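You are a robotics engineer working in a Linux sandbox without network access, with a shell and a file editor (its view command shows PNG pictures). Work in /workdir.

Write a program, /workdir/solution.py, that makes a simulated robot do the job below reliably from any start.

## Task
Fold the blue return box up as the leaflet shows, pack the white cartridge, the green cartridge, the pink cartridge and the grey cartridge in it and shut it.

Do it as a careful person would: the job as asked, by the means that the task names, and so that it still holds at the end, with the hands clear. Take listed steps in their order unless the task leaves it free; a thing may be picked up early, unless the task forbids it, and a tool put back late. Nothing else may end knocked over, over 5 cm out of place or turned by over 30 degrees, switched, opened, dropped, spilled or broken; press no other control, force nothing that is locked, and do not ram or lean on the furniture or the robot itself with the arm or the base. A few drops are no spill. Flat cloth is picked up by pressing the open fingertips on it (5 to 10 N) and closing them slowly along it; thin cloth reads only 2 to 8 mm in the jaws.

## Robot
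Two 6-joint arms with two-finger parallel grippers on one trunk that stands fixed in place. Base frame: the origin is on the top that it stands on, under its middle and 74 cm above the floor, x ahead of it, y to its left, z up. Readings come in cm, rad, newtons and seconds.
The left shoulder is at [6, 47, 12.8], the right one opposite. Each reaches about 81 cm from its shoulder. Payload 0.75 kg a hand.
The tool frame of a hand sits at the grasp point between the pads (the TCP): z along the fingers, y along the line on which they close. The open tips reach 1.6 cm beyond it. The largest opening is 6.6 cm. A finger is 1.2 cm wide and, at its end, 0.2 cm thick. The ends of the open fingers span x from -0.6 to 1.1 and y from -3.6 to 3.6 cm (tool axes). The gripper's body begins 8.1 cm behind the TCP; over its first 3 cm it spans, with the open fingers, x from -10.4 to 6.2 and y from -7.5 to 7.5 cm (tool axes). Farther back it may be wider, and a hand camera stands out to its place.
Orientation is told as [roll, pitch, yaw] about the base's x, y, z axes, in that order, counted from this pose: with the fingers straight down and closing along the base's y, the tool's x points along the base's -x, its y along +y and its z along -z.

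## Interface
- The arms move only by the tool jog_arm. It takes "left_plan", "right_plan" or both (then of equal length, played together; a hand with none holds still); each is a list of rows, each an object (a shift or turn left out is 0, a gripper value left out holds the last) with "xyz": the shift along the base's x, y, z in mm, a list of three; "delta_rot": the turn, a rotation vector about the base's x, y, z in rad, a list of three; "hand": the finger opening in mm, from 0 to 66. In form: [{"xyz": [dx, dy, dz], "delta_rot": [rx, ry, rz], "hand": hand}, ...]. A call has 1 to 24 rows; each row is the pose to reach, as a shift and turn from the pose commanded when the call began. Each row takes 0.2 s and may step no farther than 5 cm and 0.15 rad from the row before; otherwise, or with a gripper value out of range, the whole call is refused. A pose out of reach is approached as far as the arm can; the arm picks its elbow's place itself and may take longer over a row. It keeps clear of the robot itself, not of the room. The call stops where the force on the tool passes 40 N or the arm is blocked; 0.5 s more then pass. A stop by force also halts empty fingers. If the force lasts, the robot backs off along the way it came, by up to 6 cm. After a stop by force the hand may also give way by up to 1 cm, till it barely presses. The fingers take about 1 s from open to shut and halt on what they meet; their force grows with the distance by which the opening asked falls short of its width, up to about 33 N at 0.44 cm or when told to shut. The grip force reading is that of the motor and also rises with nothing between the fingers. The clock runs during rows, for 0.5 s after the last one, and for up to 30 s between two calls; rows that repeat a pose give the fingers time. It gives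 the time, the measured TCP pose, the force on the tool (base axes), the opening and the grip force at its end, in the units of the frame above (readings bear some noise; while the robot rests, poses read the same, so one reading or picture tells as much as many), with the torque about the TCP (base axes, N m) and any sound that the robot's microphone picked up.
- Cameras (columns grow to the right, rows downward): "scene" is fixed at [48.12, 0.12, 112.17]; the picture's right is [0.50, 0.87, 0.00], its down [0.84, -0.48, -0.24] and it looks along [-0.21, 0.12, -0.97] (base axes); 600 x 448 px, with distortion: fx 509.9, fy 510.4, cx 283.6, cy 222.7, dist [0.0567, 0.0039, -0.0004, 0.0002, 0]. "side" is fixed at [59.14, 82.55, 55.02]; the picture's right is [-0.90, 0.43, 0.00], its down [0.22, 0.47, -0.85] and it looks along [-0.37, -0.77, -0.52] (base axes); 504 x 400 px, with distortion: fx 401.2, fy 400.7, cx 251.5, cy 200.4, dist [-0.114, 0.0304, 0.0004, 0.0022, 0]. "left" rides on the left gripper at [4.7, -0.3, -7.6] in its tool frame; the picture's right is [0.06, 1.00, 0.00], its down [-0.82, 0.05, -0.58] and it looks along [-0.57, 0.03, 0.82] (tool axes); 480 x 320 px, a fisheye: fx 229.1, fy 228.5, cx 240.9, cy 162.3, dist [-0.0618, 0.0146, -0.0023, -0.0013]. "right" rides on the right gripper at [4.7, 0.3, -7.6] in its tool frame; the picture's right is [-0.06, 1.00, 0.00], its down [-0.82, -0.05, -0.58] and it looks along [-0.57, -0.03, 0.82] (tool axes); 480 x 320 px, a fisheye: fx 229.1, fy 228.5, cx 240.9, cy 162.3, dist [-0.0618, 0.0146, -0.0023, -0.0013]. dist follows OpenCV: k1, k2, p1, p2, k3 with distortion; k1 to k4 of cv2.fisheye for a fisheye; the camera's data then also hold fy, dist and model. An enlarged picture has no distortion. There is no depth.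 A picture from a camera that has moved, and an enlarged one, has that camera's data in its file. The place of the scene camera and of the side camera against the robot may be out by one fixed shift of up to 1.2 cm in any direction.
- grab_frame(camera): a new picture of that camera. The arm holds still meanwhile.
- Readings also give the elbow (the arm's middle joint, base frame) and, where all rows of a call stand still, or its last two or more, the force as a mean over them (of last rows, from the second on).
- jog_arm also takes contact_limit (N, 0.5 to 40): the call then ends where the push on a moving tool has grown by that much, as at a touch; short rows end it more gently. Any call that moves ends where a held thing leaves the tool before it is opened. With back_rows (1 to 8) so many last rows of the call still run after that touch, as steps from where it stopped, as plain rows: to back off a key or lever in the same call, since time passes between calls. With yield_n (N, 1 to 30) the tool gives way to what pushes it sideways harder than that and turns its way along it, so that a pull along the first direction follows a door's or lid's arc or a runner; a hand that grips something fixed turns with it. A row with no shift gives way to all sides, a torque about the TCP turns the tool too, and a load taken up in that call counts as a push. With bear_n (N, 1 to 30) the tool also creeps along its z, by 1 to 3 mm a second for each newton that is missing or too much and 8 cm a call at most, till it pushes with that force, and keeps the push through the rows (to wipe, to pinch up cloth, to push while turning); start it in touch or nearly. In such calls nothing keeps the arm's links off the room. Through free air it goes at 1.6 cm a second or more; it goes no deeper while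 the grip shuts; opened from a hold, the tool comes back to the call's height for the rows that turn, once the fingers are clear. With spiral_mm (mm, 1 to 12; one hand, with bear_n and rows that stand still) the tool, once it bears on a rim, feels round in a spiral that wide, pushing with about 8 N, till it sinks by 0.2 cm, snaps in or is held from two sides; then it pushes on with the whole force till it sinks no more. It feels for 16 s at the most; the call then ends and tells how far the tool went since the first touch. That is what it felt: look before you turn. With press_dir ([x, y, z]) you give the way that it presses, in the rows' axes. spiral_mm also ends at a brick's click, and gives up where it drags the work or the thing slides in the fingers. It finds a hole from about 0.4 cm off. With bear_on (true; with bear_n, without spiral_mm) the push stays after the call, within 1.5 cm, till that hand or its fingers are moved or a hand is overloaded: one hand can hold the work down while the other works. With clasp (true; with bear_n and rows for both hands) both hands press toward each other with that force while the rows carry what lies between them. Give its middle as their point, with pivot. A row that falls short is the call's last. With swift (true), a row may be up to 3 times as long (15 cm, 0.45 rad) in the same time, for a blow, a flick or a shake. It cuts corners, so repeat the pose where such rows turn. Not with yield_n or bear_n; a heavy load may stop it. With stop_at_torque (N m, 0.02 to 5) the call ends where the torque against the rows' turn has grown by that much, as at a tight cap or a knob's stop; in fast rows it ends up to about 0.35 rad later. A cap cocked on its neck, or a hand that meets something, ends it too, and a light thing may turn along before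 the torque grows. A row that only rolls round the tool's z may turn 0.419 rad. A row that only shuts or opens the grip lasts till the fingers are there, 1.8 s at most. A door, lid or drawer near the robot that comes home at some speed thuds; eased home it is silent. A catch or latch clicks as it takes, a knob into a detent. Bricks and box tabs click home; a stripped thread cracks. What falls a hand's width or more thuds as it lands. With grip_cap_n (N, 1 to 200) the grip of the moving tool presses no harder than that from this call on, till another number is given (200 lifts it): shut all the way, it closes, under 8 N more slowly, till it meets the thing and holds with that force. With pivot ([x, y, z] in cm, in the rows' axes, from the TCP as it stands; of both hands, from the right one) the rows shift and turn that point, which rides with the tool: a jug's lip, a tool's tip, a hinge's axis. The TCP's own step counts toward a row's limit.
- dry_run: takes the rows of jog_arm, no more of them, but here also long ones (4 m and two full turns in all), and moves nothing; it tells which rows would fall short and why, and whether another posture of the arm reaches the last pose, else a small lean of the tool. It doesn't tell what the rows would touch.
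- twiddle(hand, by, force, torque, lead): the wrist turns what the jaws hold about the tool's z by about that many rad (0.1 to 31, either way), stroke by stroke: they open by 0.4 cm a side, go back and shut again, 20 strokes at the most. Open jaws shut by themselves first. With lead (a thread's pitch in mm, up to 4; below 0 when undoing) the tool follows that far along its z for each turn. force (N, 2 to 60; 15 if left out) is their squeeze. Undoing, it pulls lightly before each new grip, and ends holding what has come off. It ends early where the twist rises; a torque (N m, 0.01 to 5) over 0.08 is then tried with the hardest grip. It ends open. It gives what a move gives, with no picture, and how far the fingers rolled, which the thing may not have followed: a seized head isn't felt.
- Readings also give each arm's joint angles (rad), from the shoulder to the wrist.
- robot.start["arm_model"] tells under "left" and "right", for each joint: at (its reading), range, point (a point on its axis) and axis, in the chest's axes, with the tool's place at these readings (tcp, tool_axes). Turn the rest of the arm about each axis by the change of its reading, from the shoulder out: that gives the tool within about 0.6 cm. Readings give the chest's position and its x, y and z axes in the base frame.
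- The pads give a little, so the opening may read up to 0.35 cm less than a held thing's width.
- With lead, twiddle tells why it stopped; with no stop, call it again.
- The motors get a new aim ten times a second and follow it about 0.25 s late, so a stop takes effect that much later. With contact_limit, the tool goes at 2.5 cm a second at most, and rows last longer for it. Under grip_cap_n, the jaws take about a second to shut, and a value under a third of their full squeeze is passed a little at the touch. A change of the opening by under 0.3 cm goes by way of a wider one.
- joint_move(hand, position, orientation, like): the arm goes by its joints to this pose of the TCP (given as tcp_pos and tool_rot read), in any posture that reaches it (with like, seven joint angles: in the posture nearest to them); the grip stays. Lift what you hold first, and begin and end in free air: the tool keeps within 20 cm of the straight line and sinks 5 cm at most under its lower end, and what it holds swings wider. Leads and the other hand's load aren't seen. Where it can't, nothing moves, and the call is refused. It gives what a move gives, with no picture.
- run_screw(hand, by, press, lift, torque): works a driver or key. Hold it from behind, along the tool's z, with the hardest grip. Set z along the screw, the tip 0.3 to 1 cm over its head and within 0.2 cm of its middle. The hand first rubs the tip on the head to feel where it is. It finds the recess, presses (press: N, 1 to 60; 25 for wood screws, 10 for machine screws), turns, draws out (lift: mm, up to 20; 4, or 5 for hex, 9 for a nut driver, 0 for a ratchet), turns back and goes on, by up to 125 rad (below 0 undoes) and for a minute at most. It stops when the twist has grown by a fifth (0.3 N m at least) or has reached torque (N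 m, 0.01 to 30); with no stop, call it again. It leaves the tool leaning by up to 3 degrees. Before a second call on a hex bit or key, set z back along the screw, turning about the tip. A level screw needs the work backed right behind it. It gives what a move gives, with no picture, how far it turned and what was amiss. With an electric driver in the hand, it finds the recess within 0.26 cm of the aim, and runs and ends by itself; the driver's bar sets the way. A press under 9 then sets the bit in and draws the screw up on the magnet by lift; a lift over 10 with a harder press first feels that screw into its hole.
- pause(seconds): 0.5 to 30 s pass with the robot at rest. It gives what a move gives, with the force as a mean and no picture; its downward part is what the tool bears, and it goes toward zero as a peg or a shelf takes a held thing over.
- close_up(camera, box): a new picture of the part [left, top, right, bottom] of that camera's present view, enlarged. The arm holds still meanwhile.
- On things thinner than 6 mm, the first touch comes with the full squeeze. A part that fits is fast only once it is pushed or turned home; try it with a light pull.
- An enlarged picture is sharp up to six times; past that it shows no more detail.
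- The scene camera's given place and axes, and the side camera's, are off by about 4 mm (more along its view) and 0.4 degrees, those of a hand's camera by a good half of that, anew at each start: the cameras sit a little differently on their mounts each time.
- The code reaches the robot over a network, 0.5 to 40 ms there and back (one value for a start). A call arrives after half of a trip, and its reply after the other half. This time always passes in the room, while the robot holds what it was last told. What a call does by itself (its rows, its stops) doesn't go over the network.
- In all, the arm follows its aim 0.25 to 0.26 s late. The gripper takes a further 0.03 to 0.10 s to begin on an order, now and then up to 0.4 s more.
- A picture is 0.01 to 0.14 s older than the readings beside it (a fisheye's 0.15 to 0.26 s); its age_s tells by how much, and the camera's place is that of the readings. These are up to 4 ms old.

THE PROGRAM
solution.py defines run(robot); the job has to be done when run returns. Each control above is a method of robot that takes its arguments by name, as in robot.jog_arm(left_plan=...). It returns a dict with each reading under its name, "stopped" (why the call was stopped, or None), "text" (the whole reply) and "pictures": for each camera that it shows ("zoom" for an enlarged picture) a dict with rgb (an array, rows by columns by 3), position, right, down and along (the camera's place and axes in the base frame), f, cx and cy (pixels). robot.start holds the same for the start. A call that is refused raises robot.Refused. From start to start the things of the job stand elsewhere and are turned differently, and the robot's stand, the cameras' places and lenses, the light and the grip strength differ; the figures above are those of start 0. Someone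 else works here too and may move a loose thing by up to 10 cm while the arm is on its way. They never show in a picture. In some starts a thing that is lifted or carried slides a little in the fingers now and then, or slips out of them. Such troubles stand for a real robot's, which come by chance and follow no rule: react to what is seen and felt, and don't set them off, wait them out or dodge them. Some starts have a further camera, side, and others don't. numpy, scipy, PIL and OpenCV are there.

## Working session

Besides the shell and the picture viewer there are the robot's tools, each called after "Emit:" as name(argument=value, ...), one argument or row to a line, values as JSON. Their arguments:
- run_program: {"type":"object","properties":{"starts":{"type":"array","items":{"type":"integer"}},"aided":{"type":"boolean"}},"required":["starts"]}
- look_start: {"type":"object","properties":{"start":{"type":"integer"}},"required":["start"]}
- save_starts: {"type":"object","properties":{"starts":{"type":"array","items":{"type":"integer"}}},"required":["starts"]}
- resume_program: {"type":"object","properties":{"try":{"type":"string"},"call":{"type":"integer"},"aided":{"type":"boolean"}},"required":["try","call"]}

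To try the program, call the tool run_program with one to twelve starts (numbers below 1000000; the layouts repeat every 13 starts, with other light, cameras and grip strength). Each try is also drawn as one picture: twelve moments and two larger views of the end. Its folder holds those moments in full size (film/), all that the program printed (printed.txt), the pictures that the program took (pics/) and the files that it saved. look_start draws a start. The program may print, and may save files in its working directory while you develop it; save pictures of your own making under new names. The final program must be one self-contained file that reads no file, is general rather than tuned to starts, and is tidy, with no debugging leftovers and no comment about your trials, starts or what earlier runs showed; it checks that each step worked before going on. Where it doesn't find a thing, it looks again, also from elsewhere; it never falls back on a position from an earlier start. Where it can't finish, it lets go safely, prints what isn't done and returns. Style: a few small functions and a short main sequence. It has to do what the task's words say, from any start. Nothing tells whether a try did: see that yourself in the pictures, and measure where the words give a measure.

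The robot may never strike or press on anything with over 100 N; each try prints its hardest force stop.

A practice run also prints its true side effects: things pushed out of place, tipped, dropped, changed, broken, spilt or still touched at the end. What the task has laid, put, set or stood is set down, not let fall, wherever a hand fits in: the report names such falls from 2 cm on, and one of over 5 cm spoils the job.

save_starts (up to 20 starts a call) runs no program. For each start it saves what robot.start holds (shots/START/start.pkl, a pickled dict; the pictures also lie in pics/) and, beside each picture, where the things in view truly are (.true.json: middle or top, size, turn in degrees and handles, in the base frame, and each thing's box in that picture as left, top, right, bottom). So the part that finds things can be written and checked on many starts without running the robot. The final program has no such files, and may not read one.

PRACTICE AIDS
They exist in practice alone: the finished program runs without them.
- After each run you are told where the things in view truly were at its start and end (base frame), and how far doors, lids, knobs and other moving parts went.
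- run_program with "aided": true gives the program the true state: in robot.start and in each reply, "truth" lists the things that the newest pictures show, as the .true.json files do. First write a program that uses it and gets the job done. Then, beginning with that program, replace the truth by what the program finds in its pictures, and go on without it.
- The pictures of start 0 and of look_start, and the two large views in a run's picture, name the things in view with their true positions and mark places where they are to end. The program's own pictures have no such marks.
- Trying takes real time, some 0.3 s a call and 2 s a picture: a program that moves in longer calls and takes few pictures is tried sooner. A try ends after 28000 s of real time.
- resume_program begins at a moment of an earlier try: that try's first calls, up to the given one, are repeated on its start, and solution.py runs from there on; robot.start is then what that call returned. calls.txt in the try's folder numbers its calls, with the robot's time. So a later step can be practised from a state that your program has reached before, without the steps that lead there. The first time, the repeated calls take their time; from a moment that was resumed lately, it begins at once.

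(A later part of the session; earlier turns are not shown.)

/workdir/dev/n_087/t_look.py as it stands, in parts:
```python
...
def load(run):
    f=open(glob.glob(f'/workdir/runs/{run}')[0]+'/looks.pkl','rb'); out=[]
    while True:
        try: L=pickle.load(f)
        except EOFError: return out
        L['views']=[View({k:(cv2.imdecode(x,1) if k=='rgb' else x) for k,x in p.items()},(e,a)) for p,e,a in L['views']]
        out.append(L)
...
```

```bash
cd /workdir/dev/n; cat 4_main.py dbg.py mk.sh lg.sh sum.sh ed.py t_ear*.py t_l2.py
```

```text
def run(robot):
    bot = Worker(robot)
    steps = {"laying the blank out": partial(attempt, get_ready), "the front and back walls": fold_walls,
             "the left end wall": fold_left_end, "the right end wall": fold_right_end, "packing": pack,
             "the lid's wings": fold_wings, "shutting the lid": shut}
    try:
        for name in list(steps):
            steps[name](bot)
            del steps[name]
    except (Failed, robot.Refused) as trouble:
        print(f"Stopped: {trouble}. Not done: {', '.join(steps)}.")
    for side in SIDES:
        let_go(bot, side)


# ================================================================ DEBUG
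import pickle, functools, traceback, copy
np.set_printoptions(precision=2, suppress=True, linewidth=200)
D = {"n": 0, "truth": {}, "off": np.zeros(3), "looks": [], "states": {}, "depth": 0}
NAMES = {"front wall": "front", "back wall": "back", "lid": "lid", "tuck flap": "tuck"}
for _s, _e in (("left", -1), ("right", 1)):
    for _a, _b in (("outer wall", "outer"), ("wall top", "top"), ("inner wall", "inner"), ("front ear", "front ear"), ("back ear", "back ear"), ("lid wing", "wing")):
        NAMES[_s + " " + _a] = (_b, _e)
def short(k): return k[0].upper() if isinstance(k, str) else "".join(w[0] for w in k[0].split()) + "+-"[k[1] < 0]
def log(*a): print(D["n"], *a, file=open("log.txt", "a"))
_call = Bot.call
def dbg_call(s, name, **kw):
    D["n"] += 1
    try: r = _call(s, name, **kw)
    except Exception as e:
        log("REFUSED", name, str(e)[:150]); raise
    for t in r.get("truth") or []: D["truth"][t["name"].replace("blue return box ", "")] = t | {"n": D["n"]}
    if "left_tcp_pos" in r: D["last"] = r
    if name in ("jog_arm", "joint_move", "pause"):
        for l in r.get("text", "").split("\n"):
            if l.strip() and not re.match(r"t:|left_|right_|chest|(left|right) joints allow|stops so far", l): log("  !", l[:170])
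    return r
Bot.call = dbg_call
def true_state(since):
    T = {k: t for k, t in D["truth"].items() if t["n"] > since}
    t = T.get("blue return box")
    return (np.array([*t["centre"][:2], t["yaw"]]) if t else None), {NAMES[k]: t["now"] for k, t in T.items() if k in NAMES and "now" in t}, (t or {}).get("tilt")
_measure = measure
def measure(views, *a):
    b = _measure(views, *a); D["sup"] = support(views, b); return b
_sv, _hv, _look = Worker.scene_view, Worker.hand_view, Worker.look
def sv(s, *a, **k):
    v = _sv(s, *a, **k); D.setdefault("views", []).append(v); return v
def hv(s, *a, **k):
    v = _hv(s, *a, **k); D.setdefault("views", []).append(v); return v
def pack_view(v): return ({k: (cv2.imencode(".png", x)[1] if k == "rgb" else x) for k, x in v.picture.items()}, v.eye, v.axes)
def look(s, *sides, unsure=()):
    n0, before = D["n"], s.box; D["views"] = []
    r = _look(s, *sides, unsure=unsure)
    place, folds, tilt = true_state(n0)
    if place is not None and not s.box.folds and not s.arms[LEFT].errors.any(): D["off"] = (s.box.place - place) * [1, 1, 0]
    err = "" if place is None else f"err {(s.box.place - place - D['off']).round(1)}" + (f" tilt {tilt}" if tilt else "")
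    sup = D["sup"]; err += f" SUP {sup}" * (sup < 90) + f" MOVED {r:.1f}" * int(r > 2)
    log("   look", "".join(x[0] for x in sides), s.box.place.round(1), err, " ".join(f"{short(k)}={v:.0f}" + (f"/{folds[k]:.0f}" if k in folds else "") for k, v in s.box.folds.items()),
        " ".join(f"{short(k)}=/{v:.0f}" for k, v in folds.items() if k not in s.box.folds and abs(v) > 3))
    pickle.dump({"n": D["n"], "step": D.get("step"), "views": [pack_view(v) for v in D["views"]], "before": (before.place, before.folds), "after": (s.box.place, s.box.folds), "unsure": unsure,
                 "truth": (place, folds), "off": D["off"]}, open("looks.pkl", "ab"))
    return r
Worker.scene_view, Worker.hand_view, Worker.look = sv, hv, look
_grip, _bear, _play = Bot.grip, Bot.bear, Bot.play
def state(s, h):
    a = s.arms[h]; b = s.box
    return f"{h[0]} tip {((a.pose[0] + a.pose[1] @ [.25, 0, TIP] - b.origin) @ b.R).round(1)} F {np.round(D['last'][h + '_ft_force'])} gap {a.gap}"
def peek(s, *hands):
    n0 = D["n"]; s.call("grab_frame", camera="scene"); place, folds, tilt = true_state(n0)
    ch = {k: v for k, v in folds.items() if abs(v - D.setdefault("seen", {}).get(k, 0)) > 1.5}; D["seen"].update(ch)
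    log("     peek", "" if place is None else (place + D["off"] - s.box.place).round(1), tilt or "", *[state(s, h) for h in hands], " ".join(f"{short(k)}={v:.0f}" for k, v in ch.items()))
def tell(s, h, tag=""):
    n0 = D["n"]; s.call("grab_frame", camera="scene"); s.call("grab_frame", camera=LEFT); s.call("grab_frame", camera=RIGHT); place, folds, tilt = true_state(n0); e = END[h]
    f = lambda *ks: "/".join("-" if folds.get(k) is None else f"{folds[k]:.0f}" for k in ks)
    log("  tell", tag, state(s, h), "f", D["last"][h + "_finger_force"], f"tilt {tilt}" if tilt else "", "" if place is None else (place + D["off"] - s.box.place).round(1),
        "oti", f(*[(k, e) for k in ("outer", "top", "inner")]), "FB", f("front", "back"), "ears", f(("front ear", e), ("back ear", e)), "CLICK" * s.clicked)
def grip_(s, h, gap=0., force=200):
    r = _grip(s, h, gap, force); gap = round(gap, 2); log("   grip", gap, state(s, h)); return r
def bear_(s, h, f, *a, **k):
    r = _bear(s, h, f, *a, **k); log("   bear", f, state(s, h)); return r
def play_(s, paths, *a, **k):
    r = _play(s, paths, *a, **k)
    if any(D.get("step", "").startswith(x) for x in PEEK.split()) and max(map(len, paths.values())) > 2: peek(s, *(SIDES if 'tuck' in D['step'] else paths))
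    if any(D.get("step", "").startswith(x) for x in TELL.split()) and max(map(len, paths.values())) > 2 and len(paths) == 1: tell(s, *paths)
    for h in paths:
        e = s.arms[h].pose[0] - paths[h][-1][0]
        if np.linalg.norm(e) > 1. and "bear_n" not in k: log("   lag", (e @ s.box.R).round(1), state(s, h))
    return r
Bot.grip, Bot.bear, Bot.play = grip_, bear_, play_
def snap(bot):
    arms = {h: {k: v for k, v in vars(a).items()} for h, a in bot.arms.items()}
    D["states"][D["n"]] = copy.deepcopy({"arms": arms, "box": (bot.box.place, bot.box.folds) if bot.box else None, "off": D["off"],
                                         "more": {k: v for k, v in vars(bot).items() if k not in ("robot", "arms", "box", "scene")}})
    pickle.dump(D["states"], open("state.pkl", "wb"))
def traced(f):
    @functools.wraps(f)
    def g(bot, *a, **k):
        outer = D.get("step", "")
        D["step"] = f.__name__ + str([x if isinstance(x, (str, int, float)) else x.top[:2].round(1).tolist() if hasattr(x, 'top') else '.' for x in a]); snap(bot)
        log(">>", D["step"], "t", round(D.get("last", {}).get("t", 0)))
        try: return f(bot, *a, **k)
        except Failed as e:
            log("FAILED", f.__name__, e); raise
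        finally: snap(bot); D["step"] = outer
    return g
for _n in STEPS.split():
    if _n in globals(): globals()[_n] = traced(globals()[_n])
_run = run
def resumed(robot):
    bot = Worker(robot); D["n"], st = pickle.loads(RESUME); D["last"] = robot.start
    for h, a in bot.arms.items(): vars(a).update(st["arms"][h])
    bot.box = Box(*st["box"][0], st["box"][1]); D["off"] = st["off"]; vars(bot).update(st["more"]); bot.scene_view()
    return bot
def run(robot):
    try:
        if RESUME: rest(resumed(robot))
        else: _run(robot)
    except Failed as e: print("FAILED", D["n"], D.get("step"), e)
    except Exception: print(traceback.format_exc()[-700:])
    print("calls", D["n"])
#!/bin/bash
# mk.sh [clean] | [R=run_startS:call] mk.sh 'statements of rest(bot)'
cd /workdir/dev/n; cat [1-9]_*.py > ../../solution.py
if [ "$1" != clean ]; then
python3 - "$1" <<'P' >> ../../solution.py
import os,glob,pickle,sys,re
src=''.join(open(f).read() for f in sorted(glob.glob('[3-9]_*.py')))
names=[n for n in re.findall(r'^def (\w+)\(bot',src,re.M) if n not in ("let_go",'approach','pry','park','attempt')]
print('\nSTEPS =',repr(' '.join(names)))
print('PEEK =',repr(os.environ.get('P','')));print('TELL =',repr(os.environ.get('T','')))
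r=os.environ.get('R')
if r:
    run,call=r.split(':'); d=glob.glob(f'/workdir/runs/{run}')[0]; S=pickle.load(open(d+'/state.pkl','rb'))
    print('RESUME =',pickle.dumps((int(call),S[int(call)])))
    print('def rest(bot):\n'+''.join('    '+l+'\n' for l in sys.argv[1].split('\n')))
else: print('RESUME = None')
P
cat dbg.py >> ../../solution.py; fi
python3 -m py_compile ../../solution.py
#!/bin/bash
# lg.sh RUN [from-call [to-call]] : log, showing only folds that changed
python3 - "$@" <<'P'
import sys,glob,re
a=sys.argv; lo=int(a[2]) if len(a)>2 else 0; hi=int(a[3]) if len(a)>3 else 1e9; last={}
for l in open(sorted(glob.glob(f'/workdir/runs/{a[1]}'))[0]+'/log.txt'):
    l=l.rstrip(); n=int(l.split()[0])
    if ' look ' in l:
        def f(m):
            k,e,t=m[1],m[2],m[3]; old=last.get(k,(None,None)); last[k]=(e,t or old[1])
            return m[0] if e!=old[0] or t and (old[1] is None or abs(int(t)-int(old[1]))>2) else ''
        l=re.sub(r' ([a-zA-Z]+[+-]?)=(-?\d*)(?:/(-?\d+))?',f,l)
        m=re.search(r'err \[(.*?)\]',l)
        if m and all(abs(float(x))<t for x,t in zip(m[1].split(),(.25,.25,1))):
            l=l.replace(m[0],'')
            if '=' not in l and 'tilt' not in l and last.get('pl') and all(abs(float(x)-y)<t for x,y,t in zip(re.search(r'\[(.*?)\]',l)[1].split(),last['pl'],(.4,.4,1.5))): continue
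        last['pl']=[float(x) for x in re.search(r'\[(.*?)\]',l)[1].split()]
    if lo<=n<=hi: print(re.sub(r'\. ',' ',re.sub(r' +',' ',l)).replace('.]',']').replace('[ ','[').replace(' ]',']').replace('; the commanded pose is now the measured one','')[:170])
P
#!/bin/bash
# sum.sh RUN : troubles in every start of a run
for d in $(ls -d /workdir/runs/$1_start* | sort -t t -k4 -n); do r=$(basename $d); echo "== $r $(tail -1 $d/log.txt | cut -c1-60)"; /workdir/dev/n/lg.sh $r | awk '/>>/{s=$3} /FAILED|passed its|REFUSED|SUP|MOVED|out of reach|blocked|thud|tilt [3-9]|tilt [1-9][0-9]/{print s, $0}' | cut -c1-130 | head -${2:-10}; done
class Ed:
    def __init__(s,n): import glob; s.p=glob.glob(f'/workdir/dev/n/{n}*.py')[0]; s.s=open(s.p).read()
    def rep(s,a,b):
        assert a in s.s, a
        s.s=s.s.replace(a,b); s.save()
    def fn(s,name,text):
        import re
        m=re.search(r'^def '+name+r'\(.*?(?=\n\n\n\S|\Z)',s.s,re.S|re.M); assert m,name
        s.s=s.s[:m.start()]+text.strip('\n')+s.s[m.end():]; s.save()
    def save(s): open(s.p,'w').write(s.s.rstrip('\n')+'\n')
import glob,numpy as np,pickle
exec(''.join(open(f).read() for f in sorted(glob.glob('/workdir/dev/n/[123]_*.py'))))
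np.set_printoptions(precision=2, suppress=True, linewidth=200)
if __name__=='__main__':
  S=pickle.load(open('/workdir/shots/0/start.pkl','rb')); print([(j['range']) for j in S['arm_model']['left']['joints']] if 'joints' in S['arm_model']['left'] else S['arm_model']['left'])
  for place in [(27.3,-18.9,89.2),(26.7,-19.1,89.6),(27.5,-14,90)]:
    b=Box(*place)
    for wall in (-1,1):
        print(place,wall)
        Q=np.array([joints(LEFT,ear_grip(b,wall,a),True)[0] for a in range(0,156,10)])
        print(Q[:,3:].T)
        print('under', joints(LEFT,tip_at(b(18,wall*9.4,3),under_ear(b,wall),OPEN),True)[0], joints(LEFT,tip_at(b(15,wall*9.4,0),under_ear(b,wall),OPEN),True)[0])
exec(open('t_ear.py').read().split("if __name__")[0])
def eg(box, wall, angle, s0, b0, b1, a0=30):
    bend = np.radians(np.interp(angle, [0, 45, 90, 175], [b0, b1, 5, -36]))
    skew = np.radians(np.interp(angle, [a0, 80], [s0, 21]))
    up, inner = slope(wall * box.V, -angle), slope(wall * box.V, -angle - 90)
    ear = np.cos(bend) * box.U + np.sin(bend) * inner
    return box(10.47, wall * 6.65, .15) + 4.1 * up + 2.8 * ear, aimed(-np.cos(skew) * ear - np.sin(skew) * up, up)
def low(pose):
    p,R=pose
    return min((p+R@[x,y,z])[2] for x in(-10.4,6.2) for y in(-7.5,7.5) for z in(-8.1,-11))
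b=Box(27.3,-18.9,89.5)
for s0,b0,b1 in [(-14,40,42),(-7,40,42),(0,40,42),(7,40,42),(-25,40,42),(-35,40,42),(-14,36,42),(-25,36,42)]:
    A=range(0,91,10)
    Q=np.array([joints(LEFT,eg(b,-1,a,s0,b0,b1),True)[0] for a in A]); print(s0,b0,b1); print(np.vstack([Q[:,3:].T,[low(eg(b,-1,a,s0,b0,b1)) for a in A]]))
exec(open('t_ear.py').read().split("if __name__")[0])
for run in ('089_start19','089_start16','089_start22'):
    S=pickle.load(open(f'/workdir/runs/{run}/state.pkl','rb'))
    log=open(f'/workdir/runs/{run}/log.txt').read().split('\n')
    n=[int(l.split()[0]) for l in log if 'grip 0.0 l tip' in l][1]
    k=max(x for x in S if x<=n); st=S[k]
    a=Arm.__new__(Arm); vars(a).update(st['arms'][LEFT]); b=Box(*st['box'][0])
    print(run,n,k,b.place,'err',a.errors[:9].round(3),'sag',a.sag,'told q',joints(LEFT,a.told,True)[0])
    Q=np.array([joints(LEFT,a.command(ear_grip(b,-1,x)),True)[0] for x in np.arange(0,41,2.5)]); print(Q[:,3:].T)
import sys; A=sys.argv[1:]; sys.argv=['x']
exec(open('/workdir/dev/n/t_look.py').read().split("if __name__")[0])
ims=[];names=[]
for a in A:
    run,n=a.split(':')
    for L in load(run):
        if L['n']==int(n):
            place,folds=L['truth']
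            T=Box(*(place+L['off'] if place is not None else L['after'][0]),L['after'][1]|folds)
            for v in L['views']: ims.append(draw(v,[(Box(*L['after'][0],L['after'][1]),(0,255,0)),(T,(0,0,255))])); names.append(a)
cv2.imwrite('/workdir/view/a.png',mont(ims,2,640,names))
```

```bash
cd /workdir/dev/n; for s in 16 18 22; do echo "== $s"; ./lg.sh 089_start$s | awk '/>> pry_end/{f=1} /drag/{if(f)exit} f' | head -40; done
```

```text
== 16
191 >> pry_end[] t 262
200 bear 2 l tip [22.9 0.2 3] F [-1 2 10] gap 6.57
207 look l [27.5 -19.3 89.2] i+=14/12
207 >> lift_end['left'] t 284
221 ! stopped in row 24 (left hand): the force on the tool passed its limit at 40 N (the readings are from after the stop)
221 lag [2.2 -0.5 -1.5] l tip [7.3 -1 10.1] F [6 -7 4] gap 6.54
222 lag [0 -0.2 1.1] l tip [25.1 -0.7 10.8] F [8 -10 -5] gap 6.55
222 >> look_at_flap['left'] t 304
225 look l [28.1 -20.2 89] B=67/60 fe+=73/88 i+=8/14 o+=46/44 t+=8/7
== 18
191 >> pry_end[] t 263
201 bear 2 l tip [23.1 0 3.1] F [-1 3 6] gap 6.52
208 look l [27.6 -19 91.2] i+=11/10
208 >> lift_end['left'] t 285
225 ! stopped in row 24 (left hand): the force on the tool passed its limit at 40 N (the readings are from after the stop)
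225 lag [1.9 -0.2 -1.2] l tip [6.9 -0.7 10.4] F [6 -10 3] gap 6.52
226 lag [-0.2 -0.3 1.7] l tip [24.9 -0.9 11.4] F [7 -11 -4] gap 6.54
226 >> look_at_flap['left'] t 308
229 look l [28.2 -19.8 91.2] B=68/60 fe+=74/90 i+=7/12 o+=47/45 t+=7/7
230 lag [-0.2 -0.5 1.4] l tip [25.7 -0.5 19.1] F [-1 -1 -8] gap 6.54
== 22
165 >> pry_end[] t 234
177 bear 2 l tip [23.2 0.3 3.1] F [-2 3 11] gap 6.59
184 look l [26.5 -18.5 91.1] i+=9/10
184 >> lift_end['left'] t 261
199 ! stopped in row 4 (left hand): the force on the tool passed its limit at 40 N (the readings are from after the stop)
199 lag [1 -0.2 -0.4] l tip [20.9 -0.8 2.9] F [-1 0 2] gap 6.6
200 ! stopped in row 4 (left hand): the force on the tool passed its limit at 40 N (the readings are from after the stop)
200 lag [13.8 -0.4 -8.7] l tip [18.9 -0.9 2.8] F [6 -10 -2] gap 6.54
201 lag [-0.3 -0.4 1.5] l tip [24.7 -0.9 11.2] F [8 -10 -4] gap 6.59
201 >> look_at_flap['left'] t 280
204 look l [28.3 -20.8 90.5] MOVED 2.9 L=-9 i+=17/10 o+=2/0 t+=15/24
204 FAILED lift_end the end flap does not stay up
204 >> lift_end['left'] t 281
219 >> look_at_flap['left'] t 306
222 look l [28.2 -20.8 90] i+=21/11 o+=5/2 t+=24/40
222 FAILED lift_end the end flap does not stay up
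222 >> lift_end['left'] t 307
240 >> look_at_flap['left'] t 337
243 look l [28.2 -20.7 89.9] tilt 1 i+=23/11 t+=26/41
243 FAILED lift_end the end flap does not stay up
243 FAILED fold_left_end the end flap does not stay up
245 grip 6.6 l tip [25 -0.8 9.9] F [-3 5 -1] gap 6.59
248 lag [-2.1 -1.8 0.1] r tip [-4.2 -8.5 2.8] F [-1 -0 -1] gap 0.2
249 lag [-2.3 -2 0.2] r tip [-4.4 -8.7 2.8] F [-1 1 -4] gap 2.71
249 grip 2.7 r tip [-4.4 -8.7 2.8] F [-1 1 -4] gap 2.71
250 lag [-2.2 -2.2 -0.2] r tip [-5.7 -8.5 12.3] F [0 0 -7] gap 2.71
```

```bash
cd /workdir/dev/n; for s in 18 24; do echo "== $s"; ./lg.sh 089_start$s | awk '/>> crease_ears/{f=1} /fold_right_end/{if(f)exit} f' | head -48; done
```

```text
== 18
280 >> crease_ears['left'] t 396
282 look [28.5 -4 89.2] err [-0.1 0.3 0.2]
290 look l [28.5 -4 89.3] fe+=74/85
306 look l [28.7 -4 89] be+=86 fe+=85 o+=31
317 look l [29.4 -3.6 86] err [0.1 0.3 -0] be+=84 fe+=89 o+=32 be-=64/67 fe-=75/65
317 >> roll_end['left'] t 446
317 >> lift_end['left'] t 446
319 look [29.4 -3.6 86.2] err [0.1 0.3 0.2] B=93/88
326 look l [29.4 -3.6 86.1] err [0.1 0.3 0.1]
332 >> look_at_flap['left'] t 470
335 look l [29.6 -4.3 85.7] i+=13/12 o+=47 t+=13/14 be-=64/75 fe-=75/78
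341 tell l tip [24.2 -0.4 5.9] F [2 0 5] gap 5.51 f 0.1 [-0.2 -0.2 -0.1] oti 47/14/12 FB 88/- ears -/-
345 look l [29.7 -4.3 86.1] o+=47/47
349 tell l tip [18.5 -0.5 5.4] F [-8 6 3] gap 5.51 f 0.1 [-0.1 -0.2 -0.1] oti 47/14/12 FB -/- ears 90/85
353 tell l tip [14.8 -0.6 5.4] F [-8 8 4] gap 5.51 f 0.0 [-0.1 -0.2 -0.1] oti 70/16/12 FB -/- ears 90/88
357 tell l tip [12.6 -0.6 5.6] F [-8 9 3] gap 5.52 f 0.1 [-0.1 -0.2 -0.1] oti 87/16/12 FB -/- ears 90/89
361 tell l tip [10.2 -0.8 5.7] F [-7 12 4] gap 5.48 f 0.1 [-0.1 -0.3 -0.1] oti 90/42/24 FB -/- ears 91/90
365 tell l tip [9.5 -0.7 4.8] F [-6 7 5] gap 4.59 f 0.6 [-0.1 -0.3 -0.1] oti 88/80/26 FB -/- ears 90/90
369 tell l tip [9.7 -0.7 4.9] F [-7 11 3] gap 4.28 f 0.5 [-0.1 -0.3 -0.1] oti 86/89/30 FB -/- ears 90/89
373 tell l tip [9.8 -0.6 4.3] F [-7 11 1] gap 3.98 f 1.5 [-0.1 -0.2 -0.1] oti 88/91/45 FB -/- ears 89/89
377 tell l tip [9.7 -0.6 3.3] F [-8 13 1] gap 3.98 f 0.9 [-0.1 -0.2 -0.1] oti 89/98/47 FB -/- ears 90/90
381 tell l tip [10 -0.6 2.7] F [-8 13 0] gap 3.81 f 0.9 [-0.1 -0.2 -0.1] oti 89/98/56 FB -/- ears 90/90
385 tell l tip [10.2 -0.5 2.5] F [-8 14 0] gap 3.23 f 2.7 [-0.2 -0.1 -1.1] oti 89/98/63 FB -/- ears 90/90
386 ! stopped in row 4 (left hand): the held thing left the tool
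389 tell l tip [10.8 -0.7 2.9] F [3 -5 2] gap 2.29 f 0.0 [-0.1 -0.1 -1.1] oti 90/70/107 FB -/- ears 90/90
393 tell l tip [10.8 -0.7 3.2] F [-2 4 -2] gap 1.39 f 28.9 tilt 1 [-0 -0.1 -1.1] oti 90/69/111 FB -/- ears 90/90
393 grip 0.0 l tip [10.8 -0.7 3.2] F [-2 4 -2] gap 1.39
397 tell l tip [10.8 -0.7 3.2] F [-3 4 -5] gap 1.44 f 12.1 tilt 1 [-0 -0.1 -1.1] oti 90/69/111 FB -/- ears 90/90
397 grip 0 l tip [10.8 -0.7 3.2] F [-3 4 -5] gap 1.44
398 ! heard: click, click
401 tell l tip [10.8 -1.2 2.6] F [-1 -1 21] gap 1.43 f 12.9 [0.1 -0.2 -2.1] oti 90/80/101 FB -/- ears 90/90 CLICK
401 bear 18 l tip [10.8 -1.2 2.6] F [-1 -1 21] gap 1.43
406 tell l tip [10.6 -1.2 3.5] F [-1 1 -2] gap 4.34 f 0.1 tilt 2 [0.2 -0.2 -2.1] oti 90/80/100 FB -/- ears 90/90 CLICK
406 grip 4.36 l tip [10.6 -1.2 3.5] F [-1 1 -2] gap 4.34
410 tell l tip [11 -0.5 9.8] F [10 -17 2] gap 4.34 f 0.1 tilt 2 [0.2 -0.2 -2.1] oti 90/80/100 FB -/- ears 90/90 CLICK
414 tell l tip [22.9 -0.5 10.3] F [2 -2 6] gap 6.56 f 0.0 tilt 2 [0.2 -0.2 -2.1] oti -/-/- FB 88/88 ears -/- CLICK
414 >> look_at_flap['left'] t 515
417 look l [30.1 -4.3 84.2] tilt 1 L=1/-0 i+=90 o+=96 t+=90 fe-=75/84
417 >> press_end['left', -1, 14] t 516
424 bear 14 l tip [9.1 -1.5 6.5] F [-5 8 18] gap 0.0
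428 tell l tip [15.5 -1 12.2] F [10 -8 -4] gap 0.0 f 22.0 [-0.2 -0.2 -0.2] oti 90/94/86 FB -/- ears 90/- CLICK
== 24
248 >> crease_ears['left'] t 356
258 look l [28.1 -4.2 89] fe+=73/83
271 look l [28.3 -4.1 88.7] be+=99 fe+=86 o+=32
271 >> roll_end['left'] t 386
271 >> lift_end['left'] t 386
273 look [28.3 -4.1 88.8] B=95/92
282 lag [1 -0.9 -1] l tip [6 -1.5 10.7] F [-5 26 3] gap 6.59
283 >> look_at_flap['left'] t 406
286 look l [28.8 -6.7 88] MOVED 2.6 L=1/-0 i+=2/2 o+=49 t+=3/8 be-=67/108 fe-=71/106
292 tell l tip [24.3 -0.3 5.1] F [1 2 4] gap 5.47 f 0.1 [0.1 -0 0.2] oti -/8/2 FB 87/91 ears -/-
303 tell l tip [18.2 -0.6 5.8] F [-6 7 3] gap 5.47 f 0.0 [0.1 0 0.1] oti 53/8/2 FB 87/- ears 86/88
307 tell l tip [14.6 -0.5 5.8] F [-6 9 4] gap 5.47 f 0.0 [0.1 0 0.1] oti 76/8/2 FB 87/- ears 88/89
311 tell l tip [12.5 -0.6 5.9] F [-7 10 3] gap 5.45 f 0.0 [0.1 0 0.1] oti 90/8/2 FB -/- ears 90/90
315 tell l tip [10 -0.8 6.1] F [-6 11 5] gap 5.47 f 0.2 [0.1 0 0.1] oti 90/44/17 FB -/- ears 90/90
319 tell l tip [9.4 -0.8 5.3] F [-6 9 3] gap 4.59 f 0.4 [0.1 0 -0.9] oti 90/77/18 FB -/- ears 90/90
323 tell l tip [9.7 -0.8 5.2] F [-5 10 2] gap 4.28 f 0.2 [0.1 0 0.1] oti 88/92/17 FB -/- ears 89/90
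327 tell l tip [9.7 -0.8 4.7] F [-6 10 2] gap 3.94 f 1.0 [0.1 0 0.1] oti 88/98/25 FB 87/- ears 89/90
331 tell l tip [9.6 -0.6 3.7] F [-6 10 2] gap 4.0 f 1.0 [0.1 0 -0.9] oti 89/98/39 FB 87/- ears 90/90
335 tell l tip [9.8 -0.5 3.1] F [-8 13 1] gap 3.9 f 1.2 [0.1 0 -0.9] oti 89/98/49 FB 87/- ears 90/90
339 tell l tip [10.3 -0.5 3] F [-5 10 1] gap 3.27 f 0.9 [0.1 0 -0.9] oti 89/98/61 FB 87/- ears 90/90
343 tell l tip [10.4 -0.5 3.1] F [9 -21 1] gap 2.43 f 9.5 [-0 0 0.1] oti 90/82/83 FB 87/- ears 90/90
347 tell l tip [10.8 -0.7 3.3] F [7 -14 2] gap 1.36 f 25.2 [0.1 0 -0.9] oti 90/70/110 FB 87/- ears 90/90
347 grip 0.0 l tip [10.8 -0.7 3.3] F [7 -14 2] gap 1.36
351 tell l tip [10.8 -0.7 3.3] F [6 -13 2] gap 1.4 f 13.5 [0.1 0 -0.9] oti 90/70/110 FB 87/- ears 90/90
351 grip 0 l tip [10.8 -0.7 3.3] F [6 -13 2] gap 1.4
352 ! heard: click, click
355 tell l tip [10.8 -0.9 2.7] F [-2 4 18] gap 1.37 f 12.4 [0.1 0 -0.9] oti 90/80/101 FB 87/- ears 90/90 CLICK
355 bear 18 l tip [10.8 -0.9 2.7] F [-2 4 18] gap 1.37
356 lag [-0.2 -0.1 1] l tip [10.6 -0.9 3.7] F [-3 7 1] gap 1.23
360 tell l tip [10.6 -0.9 3.7] F [-1 3 0] gap 4.24 f 0.1 [0.2 0 -0.9] oti 90/80/100 FB 87/- ears 90/90 CLICK
360 lag [-0.2 -0 1] l tip [10.6 -0.9 3.7] F [-1 3 0] gap 4.24
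360 grip 4.23 l tip [10.6 -0.9 3.7] F [-1 3 0] gap 4.24
364 tell l tip [11 -0.4 9.6] F [9 -17 1] gap 4.24 f 0.1 [0.2 0 -0.9] oti 90/80/100 FB -/- ears 90/90 CLICK
368 tell l tip [22.9 -0.4 10.3] F [-0 -1 5] gap 6.6 f 0.0 [0.2 0 -0.9] oti -/80/- FB 87/91 ears -/- CLICK
368 >> look_at_flap['left'] t 455
371 look l [28.9 -6.7 87.4] L=0/-1 i+=90 o+=87 t+=89/80 fe-=71/102
371 >> press_end['left', -1, 14] t 456
375 bear 14 l tip [9.1 -1.2 6.5] F [-4 9 18] gap 0.0
379 tell l tip [15.5 -0.9 12] F [8 -8 -4] gap 0.0 f 19.6 [-0 0.1 -0.4] oti 90/94/86 FB 87/91 ears -/- CLICK
```

```bash
cd /workdir/dev/n; python3 - <<'E'
import pickle
S=pickle.load(open('/workdir/shots/0/start.pkl','rb'))
m=S['arm_model']['left']
print(m.keys() if isinstance(m,dict) else type(m))
for j in m['joints'] if 'joints' in m else m: print(j)
E
./lg.sh 089_start19 | awk '/fold_wall\[-1/{f=1} f' | head -30; ls /workdir/runs/089_start19; grep -h "at its end" /workdir/runs/08*/log.txt | cut -c1-200 | sort | uniq -c | sort -rn | head; python3 t_ear3.py
```

```text
dict_keys(['at', 'range', 'point', 'axis', 'slides', 'tcp', 'tool_axes'])
at
range
point
axis
slides
tcp
tool_axes
126 >> fold_wall[-1] t 168
126 >> take_ear[-1] t 168
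126 >> pry_ear[-1] t 168
138 bear 2 l tip [15.7 -9.7 3.1] F [-4 7 8] gap 6.55
140 lag [0.6 -1 -0.2] l tip [15.6 -10.9 2.5] F [-1 15 6] gap 1.27
145 look l [27.6 -19.6 89.5] fe+=20/19
150 grip 0.0 l tip [11.4 -11 1] F [7 -9 -0] gap 0.19
151 ! left hand out of reach, approached as far as the arm can: row 13 (row 13: joint 4 at its end (1 is at the shoulder); short by 0.5 cm and 0.052 rad)
151 lag [-0.3 -6.5 0.5] l tip [11.3 -10.5 2.7] F [22 -8 -4] gap 0.24
152 grip 3 l tip [11.1 -10.1 2.7] F [14 -5 -4] gap 3.06
153 lag [-0.4 0.2 1.8] l tip [22.9 -10.3 12.5] F [6 -11 -6] gap 3.06
156 look l [27.3 -19.5 90.3] L=1 F=8
156 FAILED fold_wall the front wall does not stand
156 >> fold_wall[-1] t 210
156 >> take_ear[-1] t 210
156 >> pry_ear[-1] t 210
168 bear 2 l tip [15.7 -9.6 3.1] F [-5 8 9] gap 6.57
181 grip 0.0 l tip [11.3 -10.5 1] F [7 -9 -0] gap 0.18
182 ! left hand out of reach, approached as far as the arm can: row 12 (row 12: joint 4 at its end (1 is at the shoulder); short by 0.4 cm and 0.052 rad)
182 lag [-0.3 -6.1 0.3] l tip [11.3 -10.1 2.4] F [16 -7 -5] gap 0.2
183 grip 3 l tip [11.3 -10 2.4] F [11 -3 -5] gap 3.01
184 lag [-0.3 0.2 1.7] l tip [23 -9.8 12.2] F [7 -10 -6] gap 3.01
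187 look l [26.9 -19.4 91.4] 
187 FAILED fold_wall the front wall does not stand
187 >> fold_wall[-1] t 250
187 >> take_ear[-1] t 250
187 >> pry_ear[-1] t 250
199 bear 2 l tip [15.8 -9.7 3.2] F [-4 9 9] gap 6.59
214 grip 0.0 l tip [11.2 -10.7 1] F [6 -8 0] gap 0.15
215 ! left hand out of reach, approached as far as the arm can: row 11 (row 11: joint 4 at its end (1 is at the shoulder); short by 0.4 cm and 0.052 rad)
calls.txt
film
film.png
log.txt
looks.pkl
pics
printed.txt
solution.py
state.pkl
      1 215   ! left hand out of reach, approached as far as the arm can: row 11 (row 11: joint 4 at its end (1 is at the shoulder); short by 0.4 cm and 0.052 rad)
      1 182   ! left hand out of reach, approached as far as the arm can: row 12 (row 12: joint 4 at its end (1 is at the shoulder); short by 0.4 cm and 0.052 rad)
      1 151   ! left hand out of reach, approached as far as the arm can: row 13 (row 13: joint 4 at its end (1 is at the shoulder); short by 0.5 cm and 0.052 rad)
      1 147   ! left hand out of reach, approached as far as the arm can: row 5 (row 5: joint 4 at its end (1 is at the shoulder); short by 0.6 cm and 0.087 rad)
089_start19 150 150 [ 27.55 -19.64  89.52] err [-0.03 -0.01 -0.01  0.11  0.01 -0.04 -0.43  0.52 -0.24] sag [ 0.16 -0.23  1.58 -0.03 -0.02 -0.  ] told q [ 0.97  0.71  1.51 -1.76 -0.25  2.88]
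[[-1.76 -1.56 -1.34 -1.11 -0.91 -0.75 -0.6  -0.46 -0.33 -0.21 -0.1   0.    0.09  0.1   0.11  0.14  0.16]
 [-0.25 -0.23 -0.22 -0.23 -0.24 -0.24 -0.25 -0.26 -0.28 -0.29 -0.31 -0.34 -0.36 -0.36 -0.35 -0.34 -0.33]
 [ 2.88  2.66  2.41  2.16  1.93  1.75  1.57  1.4   1.25  1.1   0.96  0.84  0.72  0.68  0.63  0.58  0.52]]
089_start16 153 153 [ 27.56 -19.54  88.02] err [-0.01  0.    0.    0.03 -0.05  0.01 -0.95 -0.12  0.18] sag [ 0.06 -0.35  2.08 -0.03 -0.03  0.01] told q [ 0.93  0.72  1.48 -1.72 -0.25  2.83]
[[-1.66 -1.48 -1.27 -1.06 -0.88 -0.74 -0.59 -0.46 -0.34 -0.22 -0.11 -0.01  0.08  0.09  0.1   0.12  0.15]
 [-0.24 -0.22 -0.21 -0.21 -0.23 -0.23 -0.23 -0.24 -0.26 -0.27 -0.29 -0.31 -0.33 -0.33 -0.32 -0.31 -0.3 ]
 [ 2.78  2.57  2.34  2.1   1.89  1.72  1.56  1.4   1.25  1.1   0.96  0.84  0.73  0.68  0.64  0.59  0.53]]
089_start22 128 128 [ 26.9  -18.65  88.47] err [-0.    0.   -0.01  0.02 -0.01 -0.    0.12 -0.43 -0.1 ] sag [ 0.11 -0.2   1.29 -0.02 -0.02 -0.  ] told q [ 0.94  0.66  1.61 -1.55 -0.28  2.7 ]
[[-1.54 -1.35 -1.14 -0.95 -0.77 -0.64 -0.51 -0.39 -0.28 -0.17 -0.07  0.03  0.11  0.12  0.13  0.15  0.17]
 [-0.28 -0.26 -0.26 -0.27 -0.29 -0.29 -0.3  -0.31 -0.33 -0.34 -0.36 -0.38 -0.41 -0.4  -0.39 -0.38 -0.38]
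 [ 2.68  2.47  2.24  2.02  1.82  1.67  1.51  1.36  1.23  1.09  0.96  0.84  0.74  0.7   0.65  0.6   0.54]]
```

```bash
cd /workdir/dev/n; python3 - <<'E'
import pickle,numpy as np
S=pickle.load(open('/workdir/shots/0/start.pkl','rb'))
m=S['arm_model']['left']
for k in m: print(k,m[k])
E
sed -n 148,153p /workdir/runs/089_start19/calls.txt | cut -c1-600; grep -h "out of reach" /workdir/runs/08*/log.txt | cut -c1-200| head -20; grep -l "at its end" /workdir/runs/*/log.txt
```

```text
at [0.20403, -0.2426, 0.0, 1.53554, -0.00035, 1.85651, 0.20385]
range [[-3.05433, 3.05433], [-1.81514, 1.22173], [0.0, 0.0], [0.03491, 3.10669], [-3.05433, 3.05433], [-1.8326, 2.19911], [-3.05433, 3.05433]]
point [[6.0, 47.0, -4.8], [6.0, 47.0, 0.0], [6.0, 47.0, 0.0], [4.61, 47.29, 30.56], [23.44, 43.39, 36.04], [32.86, 41.45, 38.78], [32.78, 41.47, 28.31]]
axis [[0.0, 0.0, -1.0], [0.2025, 0.9793, 0.0], [0.0, 0.0, 0.0], [0.2025, 0.9793, 0.0], [-0.9417, 0.1948, -0.2742], [0.2024, 0.9793, 0.0003], [0.0077, -0.0019, 1.0]]
slides [False, False, False, False, False, False, False]
tcp [32.71, 41.48, 18.81]
tool_axes [[-1.0, -0.0008, 0.0069], [-0.0008, 1.0, 0.0019], [-0.0069, 0.0019, -1.0]]
148 197.9 s jog_arm
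149 199.7 s jog_arm
150 201.4 s jog_arm
151 204.7 s jog_arm
152 206.8 s jog_arm
153 208.6 s jog_arm
156   ! left hand out of reach, approached as far as the arm can: row 3 (row 3: the arm can't take that pose from this posture; short by 0.5 cm and 0.035 rad)
213   ! left hand out of reach, approached as far as the arm can: row 2 (row 2: the arm can't take that pose from this posture; short by 0.6 cm and 0.035 rad)
147   ! left hand out of reach, approached as far as the arm can: row 5 (row 5: joint 4 at its end (1 is at the shoulder); short by 0.6 cm and 0.087 rad)
151   ! left hand out of reach, approached as far as the arm can: row 13 (row 13: joint 4 at its end (1 is at the shoulder); short by 0.5 cm and 0.052 rad)
182   ! left hand out of reach, approached as far as the arm can: row 12 (row 12: joint 4 at its end (1 is at the shoulder); short by 0.4 cm and 0.052 rad)
215   ! left hand out of reach, approached as far as the arm can: row 11 (row 11: joint 4 at its end (1 is at the shoulder); short by 0.4 cm and 0.052 rad)
/workdir/runs/066_start0/log.txt
/workdir/runs/066_start5/log.txt
/workdir/runs/071_start0/log.txt
/workdir/runs/087_start19/log.txt
/workdir/runs/089_start19/log.txt
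```

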